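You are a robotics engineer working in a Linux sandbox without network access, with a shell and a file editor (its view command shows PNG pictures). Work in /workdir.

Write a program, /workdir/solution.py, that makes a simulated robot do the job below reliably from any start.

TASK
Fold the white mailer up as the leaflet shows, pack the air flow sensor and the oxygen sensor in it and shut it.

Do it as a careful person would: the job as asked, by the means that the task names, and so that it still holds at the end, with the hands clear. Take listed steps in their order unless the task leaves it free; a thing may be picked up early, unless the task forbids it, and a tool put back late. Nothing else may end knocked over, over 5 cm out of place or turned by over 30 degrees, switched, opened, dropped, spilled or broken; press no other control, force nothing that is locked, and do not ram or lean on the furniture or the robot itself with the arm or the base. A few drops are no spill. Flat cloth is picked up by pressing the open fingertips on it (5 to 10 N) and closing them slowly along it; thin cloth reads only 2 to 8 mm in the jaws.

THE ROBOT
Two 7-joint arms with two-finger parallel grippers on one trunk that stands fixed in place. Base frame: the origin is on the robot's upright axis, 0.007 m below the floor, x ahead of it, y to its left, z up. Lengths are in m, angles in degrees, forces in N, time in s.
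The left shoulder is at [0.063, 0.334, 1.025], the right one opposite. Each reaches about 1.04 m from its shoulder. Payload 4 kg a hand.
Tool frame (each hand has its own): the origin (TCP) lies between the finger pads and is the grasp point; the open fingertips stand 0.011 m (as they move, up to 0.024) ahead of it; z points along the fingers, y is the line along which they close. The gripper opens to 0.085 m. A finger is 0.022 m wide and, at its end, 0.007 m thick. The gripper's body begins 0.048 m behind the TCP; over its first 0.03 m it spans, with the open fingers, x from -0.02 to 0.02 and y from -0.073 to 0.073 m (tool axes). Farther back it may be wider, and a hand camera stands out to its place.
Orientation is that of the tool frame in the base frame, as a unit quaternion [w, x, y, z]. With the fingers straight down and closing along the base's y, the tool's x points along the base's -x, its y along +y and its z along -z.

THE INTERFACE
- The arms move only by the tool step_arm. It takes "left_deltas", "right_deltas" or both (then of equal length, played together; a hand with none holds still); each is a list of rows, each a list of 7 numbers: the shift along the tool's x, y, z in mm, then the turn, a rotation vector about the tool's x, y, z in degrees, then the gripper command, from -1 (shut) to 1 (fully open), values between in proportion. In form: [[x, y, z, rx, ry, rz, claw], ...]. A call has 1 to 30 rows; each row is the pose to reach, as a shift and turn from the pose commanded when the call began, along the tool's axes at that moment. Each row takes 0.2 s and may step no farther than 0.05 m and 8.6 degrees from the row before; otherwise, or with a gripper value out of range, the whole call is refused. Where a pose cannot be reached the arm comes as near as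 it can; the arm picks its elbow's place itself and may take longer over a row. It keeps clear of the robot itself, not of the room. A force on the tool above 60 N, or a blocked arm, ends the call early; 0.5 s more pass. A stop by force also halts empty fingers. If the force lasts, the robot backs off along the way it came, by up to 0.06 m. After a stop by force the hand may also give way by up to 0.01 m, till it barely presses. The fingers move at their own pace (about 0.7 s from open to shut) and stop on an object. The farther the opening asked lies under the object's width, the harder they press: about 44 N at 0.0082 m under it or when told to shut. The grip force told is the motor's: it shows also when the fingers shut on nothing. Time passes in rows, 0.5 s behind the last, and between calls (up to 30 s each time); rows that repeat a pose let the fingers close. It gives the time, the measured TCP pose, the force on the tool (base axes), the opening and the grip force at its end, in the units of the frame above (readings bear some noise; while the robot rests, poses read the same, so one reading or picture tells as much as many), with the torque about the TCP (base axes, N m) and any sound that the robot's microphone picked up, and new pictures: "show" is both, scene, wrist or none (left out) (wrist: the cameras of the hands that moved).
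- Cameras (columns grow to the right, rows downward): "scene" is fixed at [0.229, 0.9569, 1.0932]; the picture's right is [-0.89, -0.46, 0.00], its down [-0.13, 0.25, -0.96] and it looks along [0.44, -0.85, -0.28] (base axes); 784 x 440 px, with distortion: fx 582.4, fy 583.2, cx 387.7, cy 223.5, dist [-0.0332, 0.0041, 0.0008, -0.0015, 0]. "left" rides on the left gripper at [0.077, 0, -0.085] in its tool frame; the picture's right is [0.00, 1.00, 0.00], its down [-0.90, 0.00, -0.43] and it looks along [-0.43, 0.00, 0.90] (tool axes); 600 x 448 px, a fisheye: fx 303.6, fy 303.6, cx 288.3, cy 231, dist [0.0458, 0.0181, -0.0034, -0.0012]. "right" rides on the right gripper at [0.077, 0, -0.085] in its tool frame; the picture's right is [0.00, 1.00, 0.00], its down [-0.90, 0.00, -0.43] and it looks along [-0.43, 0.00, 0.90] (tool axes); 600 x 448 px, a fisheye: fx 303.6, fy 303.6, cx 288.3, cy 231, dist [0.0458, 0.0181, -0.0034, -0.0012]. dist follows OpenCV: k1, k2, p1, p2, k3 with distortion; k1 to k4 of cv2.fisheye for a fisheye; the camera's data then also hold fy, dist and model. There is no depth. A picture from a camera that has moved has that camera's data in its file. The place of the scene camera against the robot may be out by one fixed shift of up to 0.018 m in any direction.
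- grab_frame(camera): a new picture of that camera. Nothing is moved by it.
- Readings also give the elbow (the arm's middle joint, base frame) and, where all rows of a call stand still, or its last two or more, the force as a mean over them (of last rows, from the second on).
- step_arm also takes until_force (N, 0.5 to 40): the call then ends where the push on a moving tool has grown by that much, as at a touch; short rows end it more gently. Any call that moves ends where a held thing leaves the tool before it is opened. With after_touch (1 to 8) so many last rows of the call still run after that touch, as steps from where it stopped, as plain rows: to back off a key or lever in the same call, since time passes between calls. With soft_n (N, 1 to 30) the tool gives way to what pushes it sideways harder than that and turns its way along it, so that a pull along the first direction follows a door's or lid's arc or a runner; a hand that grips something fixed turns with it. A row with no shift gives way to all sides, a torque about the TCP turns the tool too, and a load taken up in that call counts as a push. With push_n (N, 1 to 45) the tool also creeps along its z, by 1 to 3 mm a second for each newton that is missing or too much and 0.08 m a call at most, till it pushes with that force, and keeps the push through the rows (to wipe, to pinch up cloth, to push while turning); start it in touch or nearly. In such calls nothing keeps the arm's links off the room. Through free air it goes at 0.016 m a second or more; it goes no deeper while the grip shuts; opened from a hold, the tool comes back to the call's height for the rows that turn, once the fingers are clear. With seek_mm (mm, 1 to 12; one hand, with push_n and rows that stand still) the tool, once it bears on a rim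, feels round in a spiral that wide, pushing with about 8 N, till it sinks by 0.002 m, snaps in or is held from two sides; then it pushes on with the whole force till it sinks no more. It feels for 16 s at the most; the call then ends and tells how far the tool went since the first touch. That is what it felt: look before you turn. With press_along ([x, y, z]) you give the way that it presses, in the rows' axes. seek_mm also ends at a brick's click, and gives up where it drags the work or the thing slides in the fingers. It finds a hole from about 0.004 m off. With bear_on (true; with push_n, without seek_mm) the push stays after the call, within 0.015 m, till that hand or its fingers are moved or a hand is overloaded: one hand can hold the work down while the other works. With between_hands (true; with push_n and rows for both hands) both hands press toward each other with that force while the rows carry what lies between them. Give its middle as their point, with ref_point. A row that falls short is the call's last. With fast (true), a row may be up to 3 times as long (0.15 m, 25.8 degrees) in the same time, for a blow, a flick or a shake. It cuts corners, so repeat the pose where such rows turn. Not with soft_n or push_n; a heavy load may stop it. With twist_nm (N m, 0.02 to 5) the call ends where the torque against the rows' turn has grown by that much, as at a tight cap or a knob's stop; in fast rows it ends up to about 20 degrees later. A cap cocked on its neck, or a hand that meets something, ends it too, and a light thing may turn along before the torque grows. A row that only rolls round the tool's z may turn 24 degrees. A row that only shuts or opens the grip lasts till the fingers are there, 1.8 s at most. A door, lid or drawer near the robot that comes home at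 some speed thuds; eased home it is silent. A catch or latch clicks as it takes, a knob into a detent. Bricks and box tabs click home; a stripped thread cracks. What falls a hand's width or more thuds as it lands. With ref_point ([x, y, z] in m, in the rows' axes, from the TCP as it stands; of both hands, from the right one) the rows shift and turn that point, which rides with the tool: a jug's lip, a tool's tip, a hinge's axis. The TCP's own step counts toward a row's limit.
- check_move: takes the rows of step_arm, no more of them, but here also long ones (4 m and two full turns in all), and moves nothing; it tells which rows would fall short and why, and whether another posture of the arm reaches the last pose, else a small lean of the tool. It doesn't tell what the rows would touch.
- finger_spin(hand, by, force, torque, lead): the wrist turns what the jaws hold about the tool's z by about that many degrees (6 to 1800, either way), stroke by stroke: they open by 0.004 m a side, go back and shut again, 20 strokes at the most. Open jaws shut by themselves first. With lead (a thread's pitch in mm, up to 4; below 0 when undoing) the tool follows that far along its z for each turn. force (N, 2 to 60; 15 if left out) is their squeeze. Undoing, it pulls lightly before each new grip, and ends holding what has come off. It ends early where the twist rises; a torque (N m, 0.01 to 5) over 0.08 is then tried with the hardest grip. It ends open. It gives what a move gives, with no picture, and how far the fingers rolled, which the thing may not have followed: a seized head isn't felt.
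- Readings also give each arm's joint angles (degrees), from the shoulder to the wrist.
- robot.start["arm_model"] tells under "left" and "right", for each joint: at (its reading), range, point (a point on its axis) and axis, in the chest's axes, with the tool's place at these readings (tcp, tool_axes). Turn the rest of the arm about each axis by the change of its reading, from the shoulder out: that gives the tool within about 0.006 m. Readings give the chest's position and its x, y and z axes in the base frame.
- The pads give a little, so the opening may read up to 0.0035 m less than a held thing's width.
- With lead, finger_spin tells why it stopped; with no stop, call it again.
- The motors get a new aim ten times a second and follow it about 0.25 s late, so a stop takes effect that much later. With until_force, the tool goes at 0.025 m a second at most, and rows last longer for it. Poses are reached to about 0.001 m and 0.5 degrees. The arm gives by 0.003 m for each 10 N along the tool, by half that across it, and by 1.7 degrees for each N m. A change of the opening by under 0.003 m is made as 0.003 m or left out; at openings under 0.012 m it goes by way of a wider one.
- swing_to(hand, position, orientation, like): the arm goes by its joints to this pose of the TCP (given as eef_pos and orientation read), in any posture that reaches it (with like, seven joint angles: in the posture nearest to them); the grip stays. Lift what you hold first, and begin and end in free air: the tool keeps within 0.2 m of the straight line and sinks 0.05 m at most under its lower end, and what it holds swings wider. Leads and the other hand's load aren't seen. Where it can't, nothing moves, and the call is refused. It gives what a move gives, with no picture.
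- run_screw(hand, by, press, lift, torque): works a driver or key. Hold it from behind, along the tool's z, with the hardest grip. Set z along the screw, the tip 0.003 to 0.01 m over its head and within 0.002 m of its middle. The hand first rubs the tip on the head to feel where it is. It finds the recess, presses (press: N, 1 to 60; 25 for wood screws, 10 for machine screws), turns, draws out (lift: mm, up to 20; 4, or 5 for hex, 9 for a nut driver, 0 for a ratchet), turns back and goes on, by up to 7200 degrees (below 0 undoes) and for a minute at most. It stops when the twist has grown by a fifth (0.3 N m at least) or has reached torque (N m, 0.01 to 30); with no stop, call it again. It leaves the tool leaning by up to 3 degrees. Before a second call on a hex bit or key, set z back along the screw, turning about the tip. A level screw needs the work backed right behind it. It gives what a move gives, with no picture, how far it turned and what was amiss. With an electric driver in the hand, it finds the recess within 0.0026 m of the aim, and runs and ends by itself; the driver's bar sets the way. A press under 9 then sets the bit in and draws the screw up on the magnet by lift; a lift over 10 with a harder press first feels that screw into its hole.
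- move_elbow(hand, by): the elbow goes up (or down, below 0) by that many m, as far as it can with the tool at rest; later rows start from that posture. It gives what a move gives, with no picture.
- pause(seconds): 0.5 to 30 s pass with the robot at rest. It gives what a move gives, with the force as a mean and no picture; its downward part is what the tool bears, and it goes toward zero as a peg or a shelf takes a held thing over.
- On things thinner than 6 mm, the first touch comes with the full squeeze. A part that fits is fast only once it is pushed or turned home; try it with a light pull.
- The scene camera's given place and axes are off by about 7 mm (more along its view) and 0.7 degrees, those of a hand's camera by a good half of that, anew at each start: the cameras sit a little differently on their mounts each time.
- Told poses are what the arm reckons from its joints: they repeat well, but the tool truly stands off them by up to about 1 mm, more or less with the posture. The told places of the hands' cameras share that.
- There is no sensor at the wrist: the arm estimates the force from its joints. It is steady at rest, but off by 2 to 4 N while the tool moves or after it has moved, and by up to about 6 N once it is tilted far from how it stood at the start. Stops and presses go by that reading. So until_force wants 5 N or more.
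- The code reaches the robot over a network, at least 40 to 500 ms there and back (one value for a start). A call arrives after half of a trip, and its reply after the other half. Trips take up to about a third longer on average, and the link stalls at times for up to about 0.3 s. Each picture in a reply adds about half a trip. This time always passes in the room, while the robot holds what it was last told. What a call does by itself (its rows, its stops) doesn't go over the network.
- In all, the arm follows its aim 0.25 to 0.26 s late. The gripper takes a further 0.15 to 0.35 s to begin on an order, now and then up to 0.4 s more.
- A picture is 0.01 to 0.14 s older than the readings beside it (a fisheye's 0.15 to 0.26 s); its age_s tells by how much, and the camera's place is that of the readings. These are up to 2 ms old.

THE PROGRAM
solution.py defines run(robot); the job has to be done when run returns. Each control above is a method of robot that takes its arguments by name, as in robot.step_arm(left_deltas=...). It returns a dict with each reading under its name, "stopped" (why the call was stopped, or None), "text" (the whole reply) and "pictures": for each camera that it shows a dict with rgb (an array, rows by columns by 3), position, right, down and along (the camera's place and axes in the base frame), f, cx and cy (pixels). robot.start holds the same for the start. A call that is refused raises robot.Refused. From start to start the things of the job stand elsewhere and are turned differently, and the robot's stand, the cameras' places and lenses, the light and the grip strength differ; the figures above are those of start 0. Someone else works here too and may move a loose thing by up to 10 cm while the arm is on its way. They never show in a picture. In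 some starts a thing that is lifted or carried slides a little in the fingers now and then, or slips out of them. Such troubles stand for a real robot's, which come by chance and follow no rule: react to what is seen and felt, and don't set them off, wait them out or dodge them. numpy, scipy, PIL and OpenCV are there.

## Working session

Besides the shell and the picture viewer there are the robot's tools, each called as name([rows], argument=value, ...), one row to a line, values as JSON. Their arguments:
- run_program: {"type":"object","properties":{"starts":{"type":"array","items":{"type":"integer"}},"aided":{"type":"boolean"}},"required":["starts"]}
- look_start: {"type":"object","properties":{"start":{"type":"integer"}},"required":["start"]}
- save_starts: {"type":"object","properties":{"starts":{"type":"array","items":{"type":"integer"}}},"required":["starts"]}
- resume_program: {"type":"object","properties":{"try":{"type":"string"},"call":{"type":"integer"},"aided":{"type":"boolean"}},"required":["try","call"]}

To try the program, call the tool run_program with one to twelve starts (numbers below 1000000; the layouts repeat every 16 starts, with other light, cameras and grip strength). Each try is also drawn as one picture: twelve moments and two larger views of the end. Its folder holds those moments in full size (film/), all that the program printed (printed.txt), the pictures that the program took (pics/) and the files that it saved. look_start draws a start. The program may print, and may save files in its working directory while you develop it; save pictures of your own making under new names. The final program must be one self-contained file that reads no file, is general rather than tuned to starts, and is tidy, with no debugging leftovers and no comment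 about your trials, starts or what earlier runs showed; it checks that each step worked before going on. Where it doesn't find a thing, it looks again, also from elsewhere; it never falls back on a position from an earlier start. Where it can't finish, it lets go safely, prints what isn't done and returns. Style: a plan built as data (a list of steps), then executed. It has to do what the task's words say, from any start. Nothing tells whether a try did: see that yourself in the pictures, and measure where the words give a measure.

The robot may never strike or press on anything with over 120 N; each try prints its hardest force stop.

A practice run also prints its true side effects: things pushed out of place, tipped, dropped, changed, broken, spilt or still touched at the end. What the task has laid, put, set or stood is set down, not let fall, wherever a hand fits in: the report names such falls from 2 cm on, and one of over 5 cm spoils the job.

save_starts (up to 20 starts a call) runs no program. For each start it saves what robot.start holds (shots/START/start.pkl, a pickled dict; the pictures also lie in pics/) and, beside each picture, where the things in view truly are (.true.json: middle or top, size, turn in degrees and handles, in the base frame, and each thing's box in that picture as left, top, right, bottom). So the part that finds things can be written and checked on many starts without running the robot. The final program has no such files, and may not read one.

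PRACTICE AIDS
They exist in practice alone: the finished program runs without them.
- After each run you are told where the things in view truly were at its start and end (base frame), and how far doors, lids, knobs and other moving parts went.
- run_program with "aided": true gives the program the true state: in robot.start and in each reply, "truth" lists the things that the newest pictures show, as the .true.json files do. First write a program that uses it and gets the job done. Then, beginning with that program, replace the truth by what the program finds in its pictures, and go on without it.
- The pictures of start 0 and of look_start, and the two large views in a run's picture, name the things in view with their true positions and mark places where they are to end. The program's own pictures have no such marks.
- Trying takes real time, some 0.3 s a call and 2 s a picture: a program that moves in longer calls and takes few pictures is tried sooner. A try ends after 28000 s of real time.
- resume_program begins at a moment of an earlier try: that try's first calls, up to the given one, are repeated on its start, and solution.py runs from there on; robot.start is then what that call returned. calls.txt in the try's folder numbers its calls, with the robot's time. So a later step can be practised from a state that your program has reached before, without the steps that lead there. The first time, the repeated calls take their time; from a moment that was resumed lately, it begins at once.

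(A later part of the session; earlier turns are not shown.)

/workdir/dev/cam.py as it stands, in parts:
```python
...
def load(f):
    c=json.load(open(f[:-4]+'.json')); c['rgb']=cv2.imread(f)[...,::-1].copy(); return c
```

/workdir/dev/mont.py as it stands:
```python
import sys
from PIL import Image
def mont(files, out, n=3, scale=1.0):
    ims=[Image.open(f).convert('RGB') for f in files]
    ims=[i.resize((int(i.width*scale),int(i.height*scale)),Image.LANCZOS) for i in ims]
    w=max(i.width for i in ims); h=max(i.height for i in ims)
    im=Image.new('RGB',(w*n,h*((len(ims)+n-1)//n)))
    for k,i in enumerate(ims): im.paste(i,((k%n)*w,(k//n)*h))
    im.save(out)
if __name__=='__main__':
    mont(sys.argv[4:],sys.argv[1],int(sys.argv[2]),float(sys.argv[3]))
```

View /workdir/tmp/m.png

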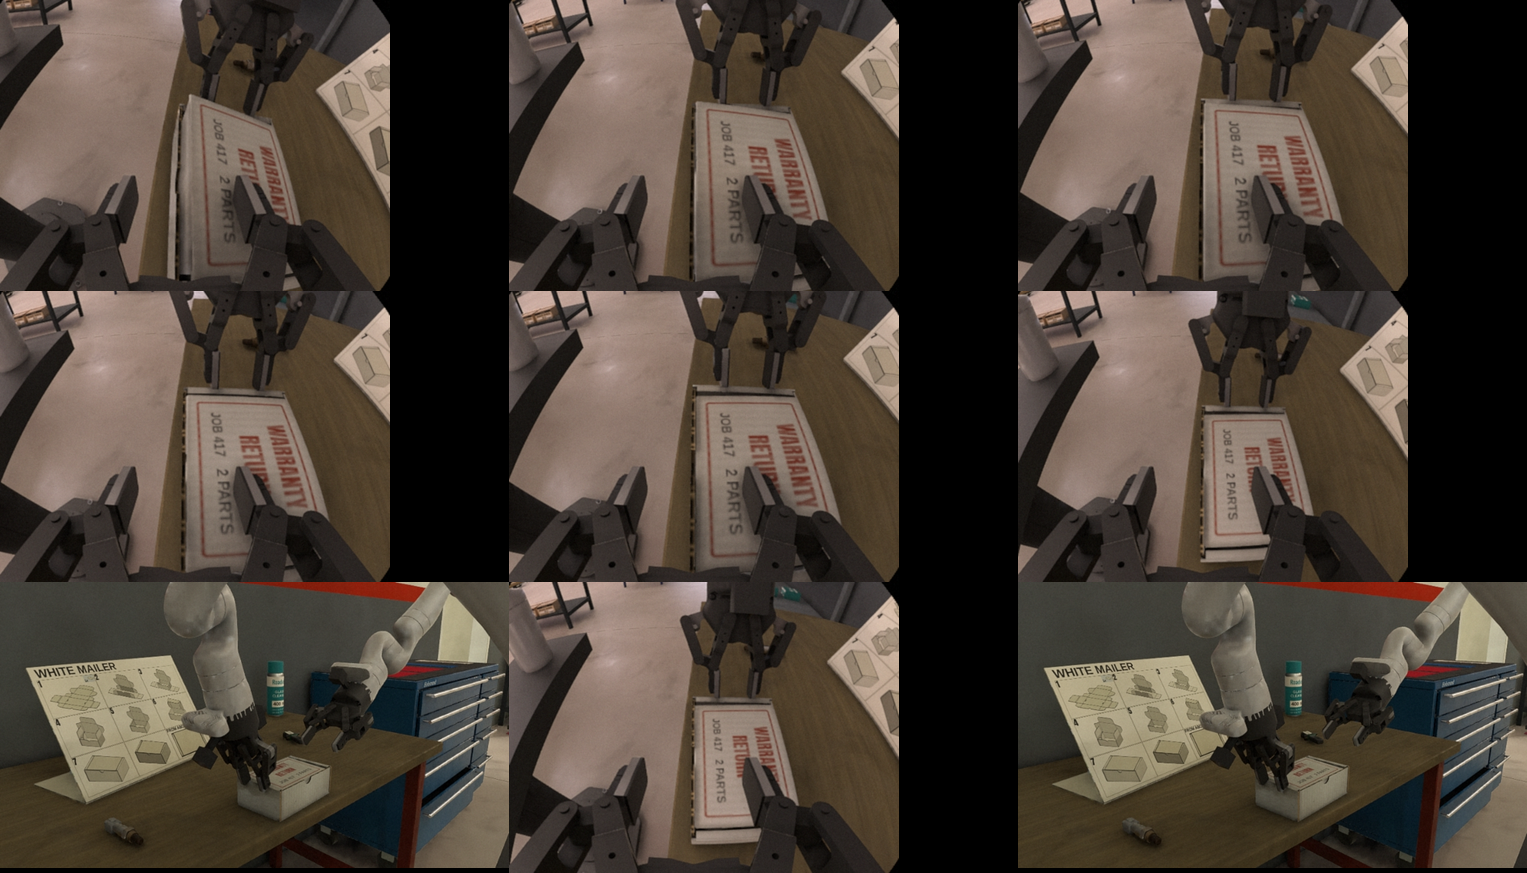

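View /workdir/tmp/all_scene0.png

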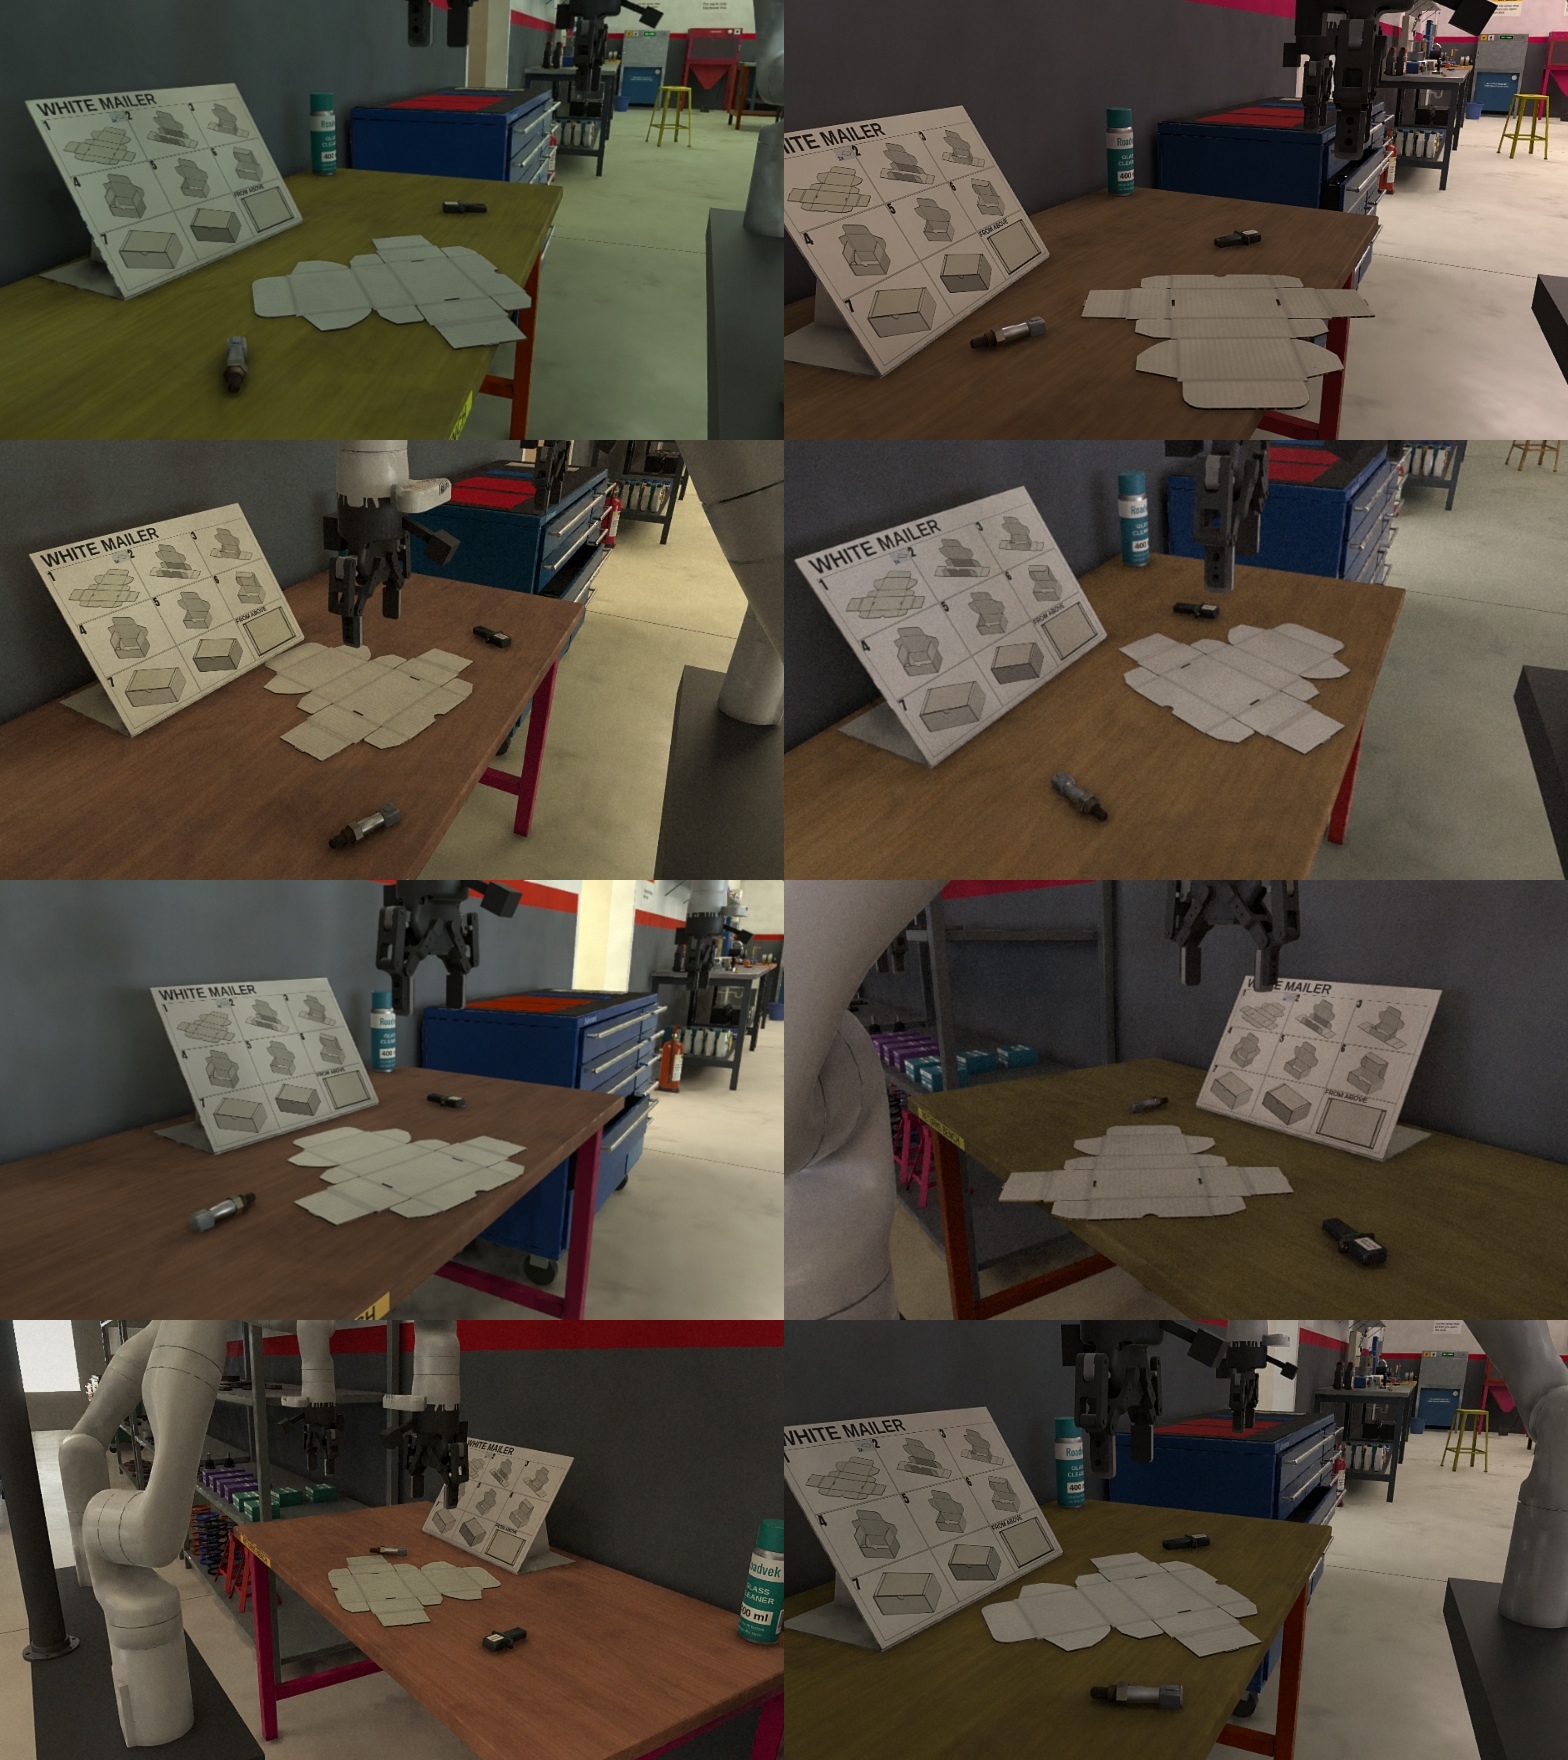

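View /workdir/tmp/all_scene1.png

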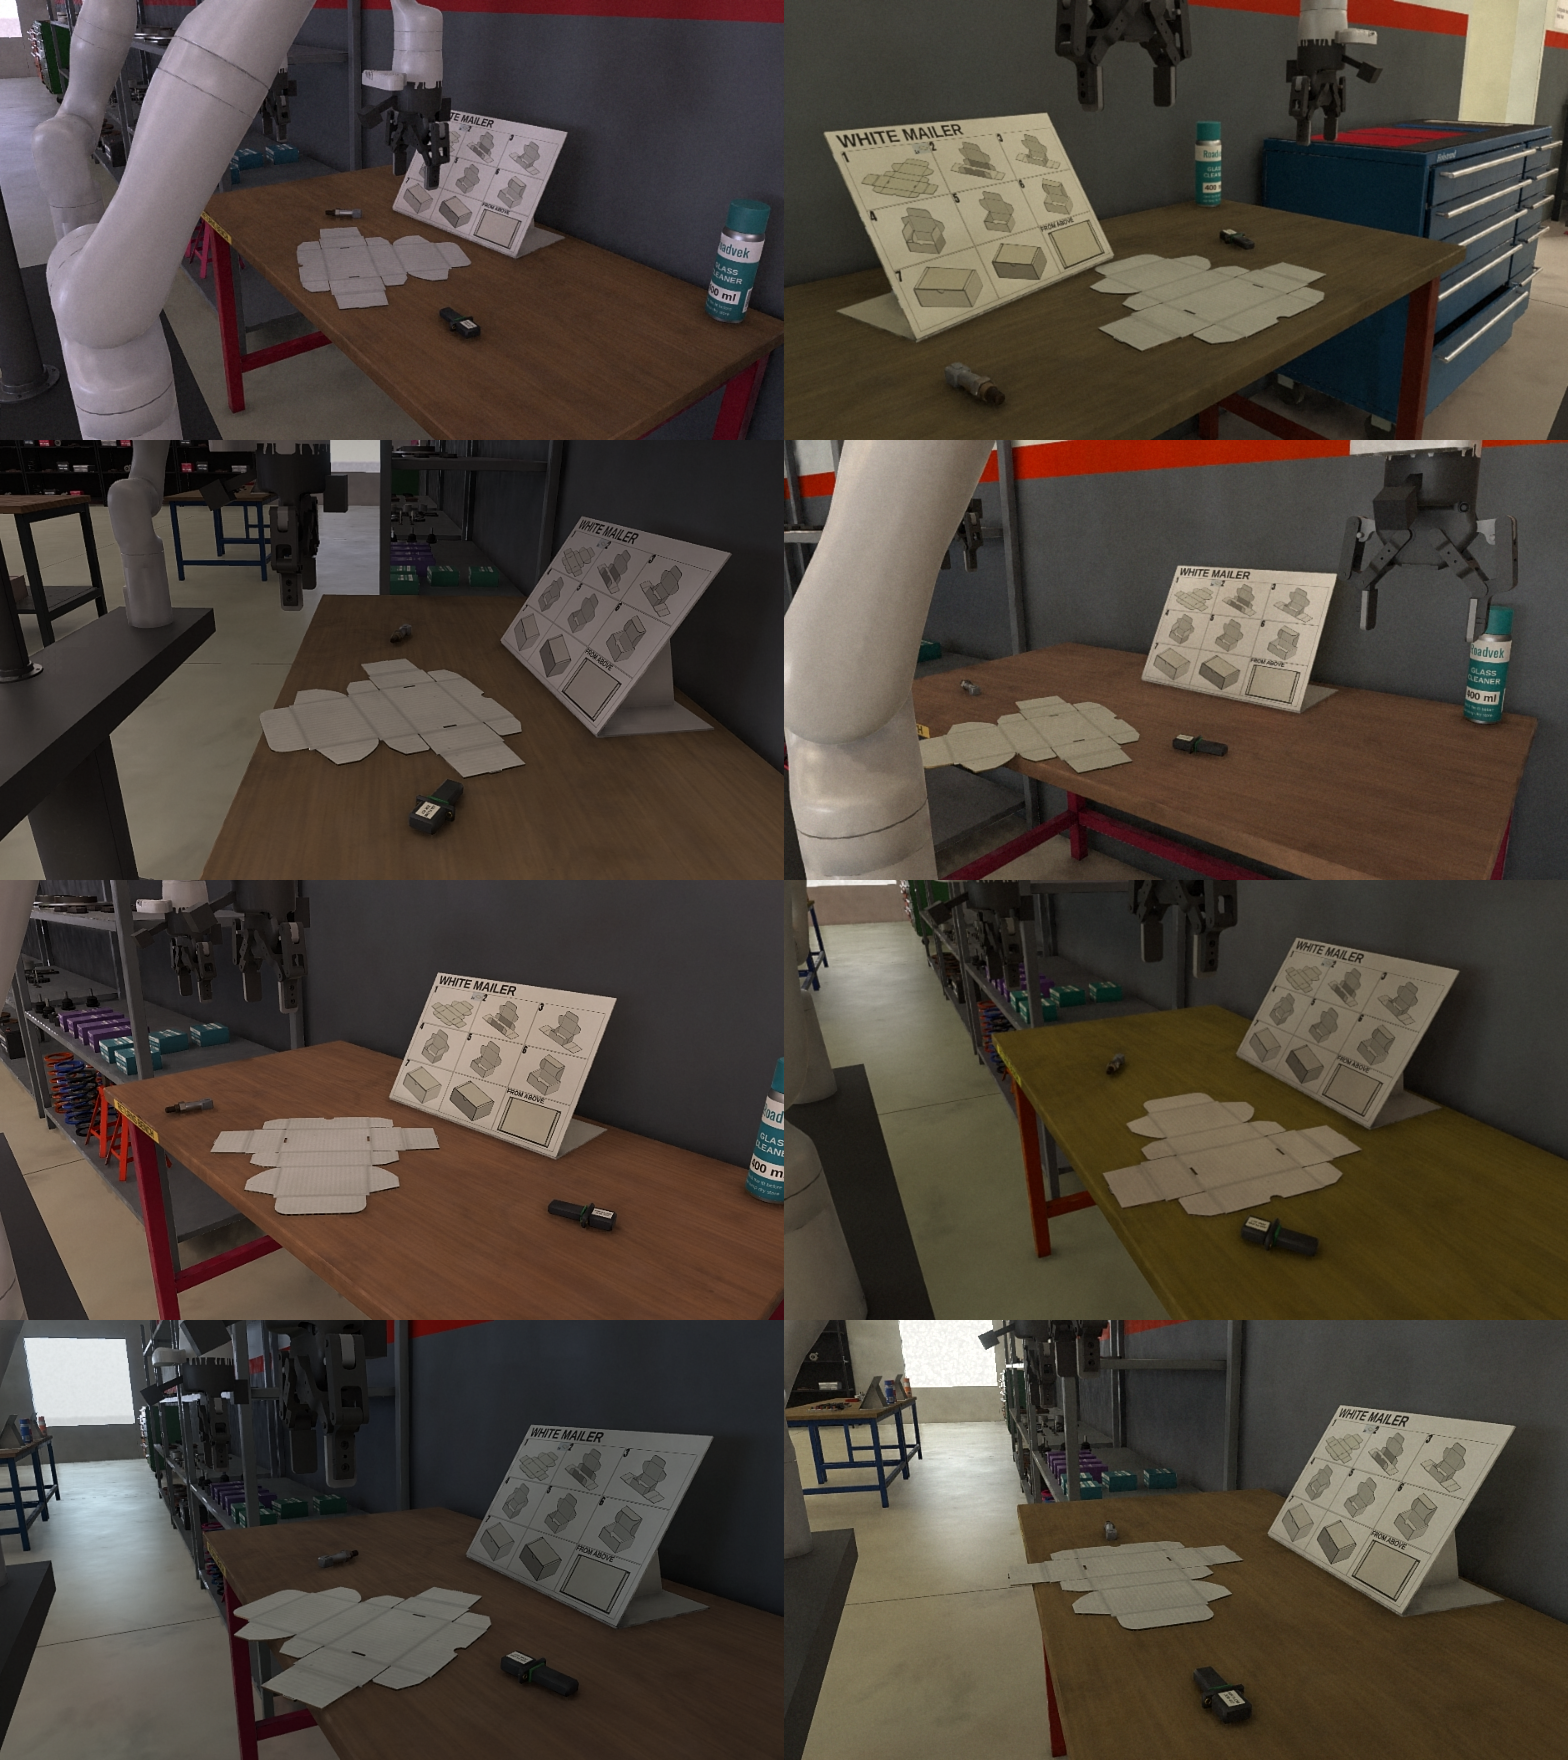

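```bash
cd /workdir && python3 - <<'EOF'
import json,glob,pickle,numpy as np
for s in range(16):
    T={}
    for f in glob.glob(f'shots/{s}/pics/*.true.json'):
        d=json.load(open(f))
        for t in (d if isinstance(d,list) else d.get('things',d)):
            T[t['name']]=t
    st=pickle.load(open(f'shots/{s}/start.pkl','rb'))
    o=f'{s:2d} '
    for n in ('white mailer','oxygen sensor','air flow sensor'):
        t=T.get(n)
        o+=(f"{n[:3]} {np.round(np.array(t['centre'])*1000).astype(int)} {t['yaw']:5.0f} t{t.get('tilt')} | " if t else '- | ')
    print(o, 'L',np.round(st['left_eef_pos'],2),'R',np.round(st['right_eef_pos'],2),'cam',np.round(st['pictures']['scene']['position'],2))
print([k for k in T if not k.startswith('white mailer ')])
print(T['oxygen sensor'],T['air flow sensor'])
print({k:(v if k!='rgb' else v.shape) for k,v in st['pictures']['left'].items()})
EOF
ls tmp
```

```text
 0 whi [538 216 749]   -48 t0 | oxy [621 550 758]   -50 t0 | air [ 629 -160  756]    28 t2 |  L [0.45 0.42 1.09] R [ 0.38 -0.    1.02] cam [0.23 0.96 1.09]
 1 whi [ 625 -139  751]    21 t0 | oxy [851  69 760]  -122 t0 | air [ 682 -414  759]  -133 t2 |  L [0.45 0.09 1.03] R [ 0.54 -0.32  1.  ] cam [0.42 0.62 1.11]
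 2 whi [618 -78 744]  -102 t0 | oxy [491 224 754]  -114 t0 | air [ 535 -387  752]   153 t2 |  L [0.53 0.14 0.98] R [ 0.44 -0.32  1.05] cam [0.23 0.67 1.25]
 3 whi [ 634 -245  746]   151 t0 | oxy [716  68 755]   -27 t0 | air [ 749 -493  753]   176 t2 |  L [0.54 0.07 1.06] R [ 0.42 -0.43  1.08] cam [0.44 0.52 1.24]
 4 whi [642 197 744]   -96 t0 | oxy [742 478 754]    96 t0 | air [ 855 -153  752]   172 t2 |  L [0.52 0.35 1.02] R [ 0.47 -0.56  1.  ] cam [0.14 0.84 1.08]
 5 whi [534 -99 751]   -41 t0 | oxy [795 180 760]   176 t0 | air [ 585 -397  759]  -116 t2 |  L [0.46 0.59 1.03] R [ 0.45 -0.31  1.06] cam [ 0.   -0.69  1.12]
 6 whi [588 -51 747]  -108 t0 | oxy [715 130 756]   -38 t0 | air [ 634 -397  754]  -173 t2 |  L [0.53 0.12 0.99] R [ 0.52 -0.33  1.01] cam [-0.04 -1.09  1.24]
 7 whi [ 600 -201  750]   -45 t0 | oxy [522  92 759]  -165 t0 | air [ 639 -451  757]  -138 t2 |  L [0.54 0.08 1.  ] R [ 0.55 -0.51  0.98] cam [0.32 0.59 1.11]
 8 whi [555 162 736]  -109 t0 | oxy [673 428 746]   -34 t0 | air [ 602 -170  744]   -92 t2 |  L [0.49 0.41 0.98] R [ 0.53 -0.13  1.01] cam [ 0.04 -0.87  1.28]
 9 whi [604 -86 744]   -96 t0 | oxy [649 308 754]     1 t0 | air [ 765 -347  752]   -22 t2 |  L [0.5  0.21 1.06] R [ 0.56 -0.28  0.98] cam [0.11 0.59 1.08]
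10 whi [ 700 -111  749]   112 t0 | oxy [653 222 758]    70 t0 | air [ 700 -383  757]  -119 t2 |  L [0.44 0.14 1.08] R [ 0.54 -0.32  0.99] cam [ 0.65 -0.9   1.14]
11 whi [566  42 743]    68 t0 | oxy [591 412 752]  -102 t0 | air [ 637 -221  750]   104 t2 |  L [0.49 0.24 1.05] R [ 0.44 -0.62  1.03] cam [-0.09 -0.77  1.13]
12 whi [633  43 744]   144 t0 | oxy [490 348 753]    -9 t0 | air [ 767 -412  751]   -71 t2 |  L [0.49 0.24 1.01] R [ 0.44 -0.14  1.06] cam [ 0.1 -0.8  1.2]
13 whi [ 622 -294  733]    -9 t0 | oxy [637 160 743]    47 t0 | air [ 546 -469  741]   123 t2 |  L [0.38 0.   0.99] R [ 0.44 -0.4   1.07] cam [ 0.16 -0.83  1.18]
14 whi [ 642 -181  734]    31 t0 | oxy [703 193 744]  -160 t0 | air [ 740 -378  742]   105 t2 |  L [0.46 0.04 0.97] R [ 0.48 -0.41  1.  ] cam [ 0.34 -0.83  1.05]
15 whi [633  34 734]   174 t0 | oxy [662 229 744]  -103 t0 | air [ 579 -407  742]   -94 t2 |  L [0.52 0.15 1.01] R [ 0.48 -0.25  1.07] cam [ 0.31 -0.87  1.09]
['white mailer', 'air flow sensor', 'oxygen sensor']
{'name': 'oxygen sensor', 'centre': [0.662, 0.229, 0.744], 'size': [0.096, 0.025, 0.022], 'yaw': -103.0, 'tilt': 0, 'foot_top_z': [0.733, 0.755], 'box': [309, 247, 377, 274]} {'name': 'air flow sensor', 'centre': [0.579, -0.407, 0.742], 'size': [0.092, 0.048, 0.019], 'yaw': -94.0, 'tilt': 2, 'foot_top_z': [0.731, 0.754], 'box': [-42, 197, -3, 227]}
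{'position': array([0.4431, 0.1519, 1.0989]), 'right': array([-4.e-04,  1.e+00,  5.e-04]), 'down': array([9.026e-01, 2.000e-04, 4.303e-01]), 'along': array([ 4.303e-01,  6.000e-04, -9.026e-01]), 'f': 303.6, 'cx': 288.3, 'cy': 231.0, 'fy': 303.6, 'dist': array([ 0.0458,  0.0181, -0.0034, -0.0012]), 'model': 'fisheye', 'age_s': 0.205, 'rgb': (448, 600, 3)}
a.py
all_left0.png
all_left1.png
all_right0.png
all_right1.png
all_scene0.png
all_scene1.png
leaf.png
m.png
```

View /workdir/tmp/all_left1.png

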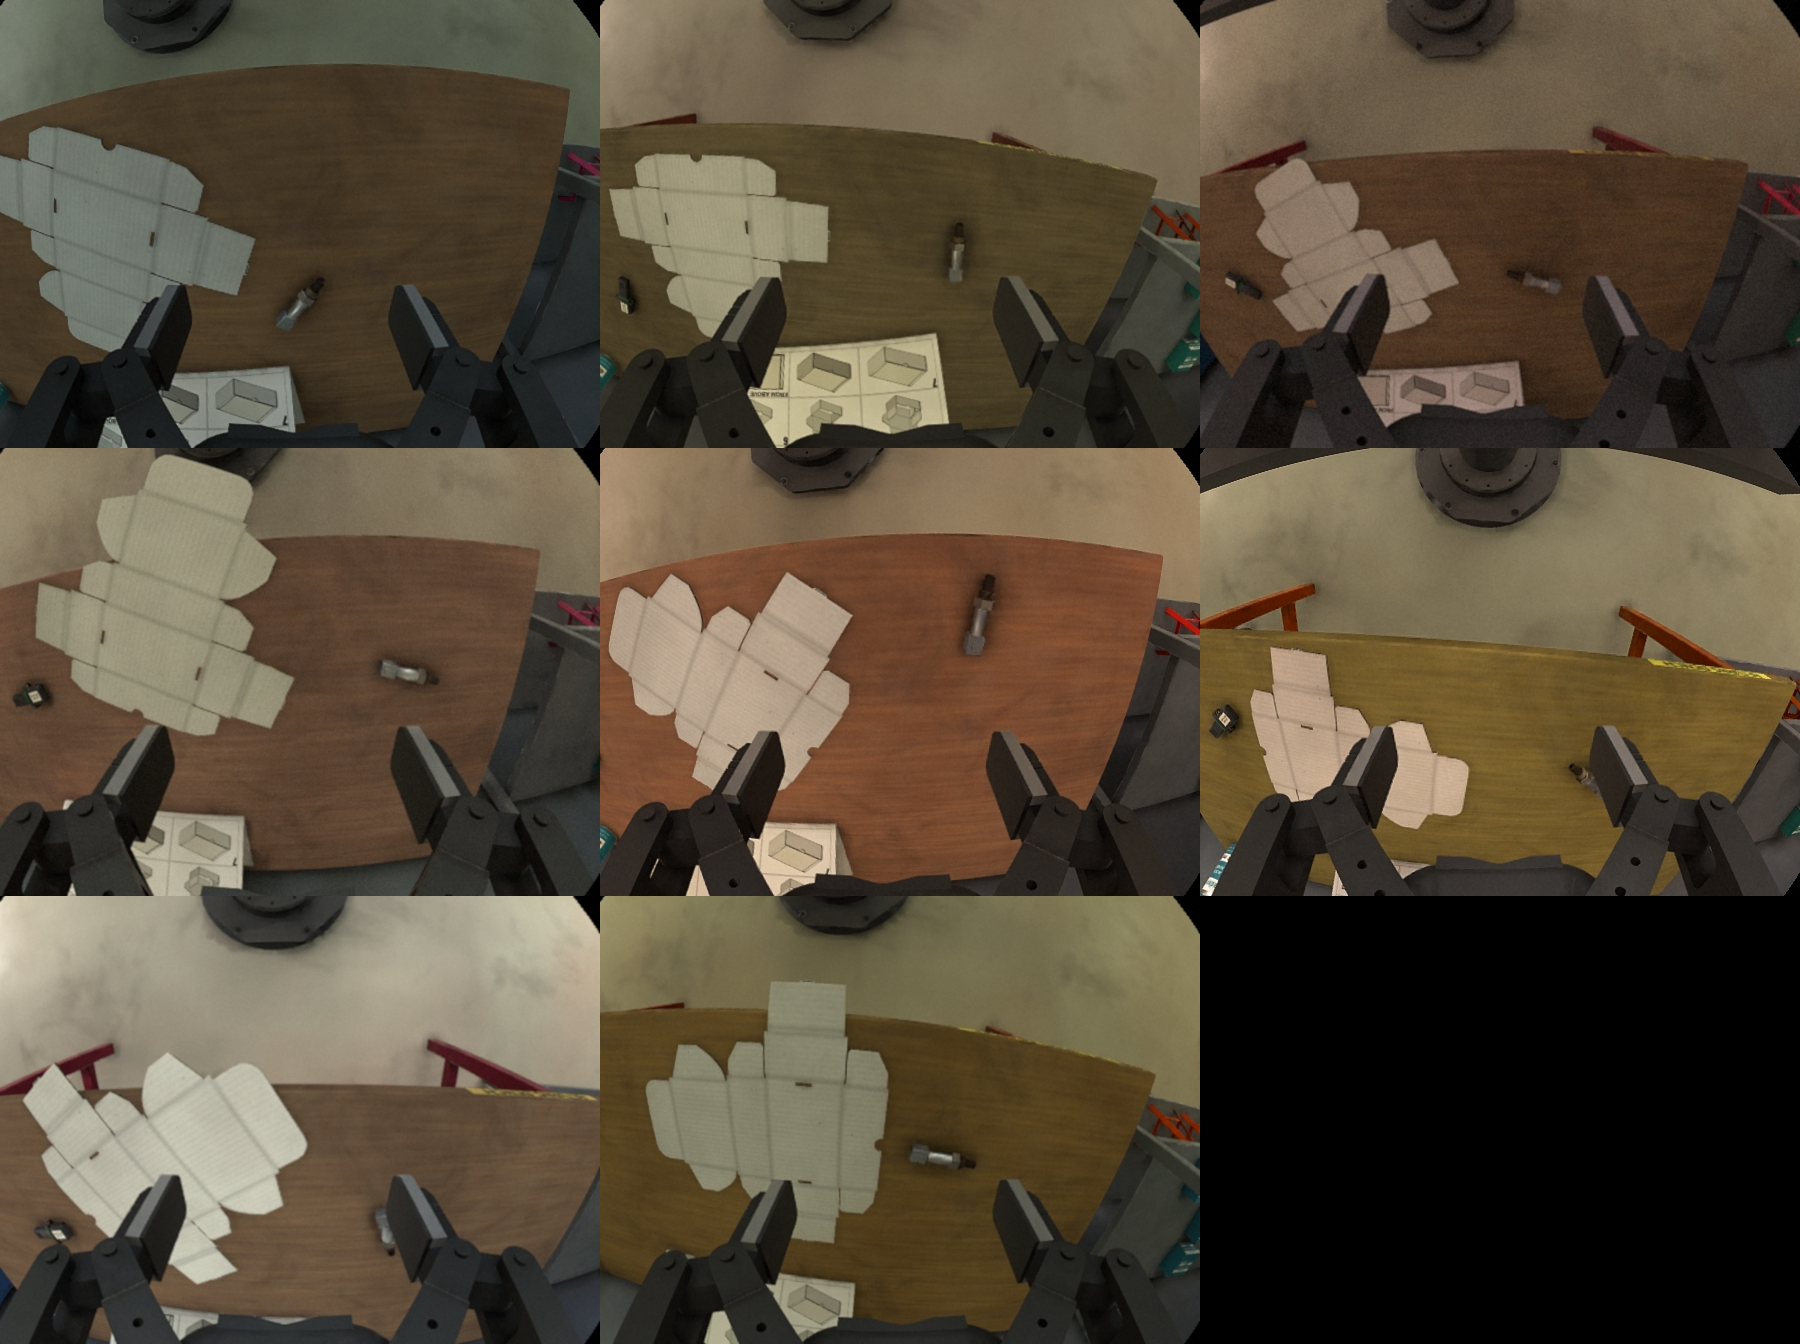

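```bash
cd /workdir && ls runs/018_start9/pics runs/025_start9/pics runs/026_start9/pics | tr '\n' ' ' | sed 's/[0-9a-z_]*\.json//g'; 
```

```text
runs/018_start9/pics:  060_right.png  060_scene.png  064_right.png  068_right.png  072_right.png  076_right.png  086_left.png  090_left.png  093_left.png  097_left.png  099_scene.png  runs/025_start9/pics:  127_scene.png  129_scene.png  131_right.png  132_right.png  133_right.png  134_right.png  138_right.png  139_right.png  140_right.png  141_left.png  144_left.png  145_left.png  146_left.png  148_scene.png  runs/026_start9/pics:  148_left.png  152_right.png  154_right.png  156_right.png  156_scene.png  157_right.png  157_scene.png  161_right.png  163_right.png  165_right.png  166_right.png  169_right.png  177_left.png  178_left.png  179_left.png  183_left.png  194_right.png  194_scene.png  195_right.png  196_right.png  197_right.png  198_right.png  199_right.png  200_right.png  201_right.png  202_scene.png 
```

```bash
cd /workdir && python3 dev/mont.py tmp/m.png 3 0.9 runs/018_start9/pics/{060_right,076_right,097_left}.png runs/025_start9/pics/{131_right,146_left}.png runs/026_start9/pics/169_right.png
```

```text
(no output)
```

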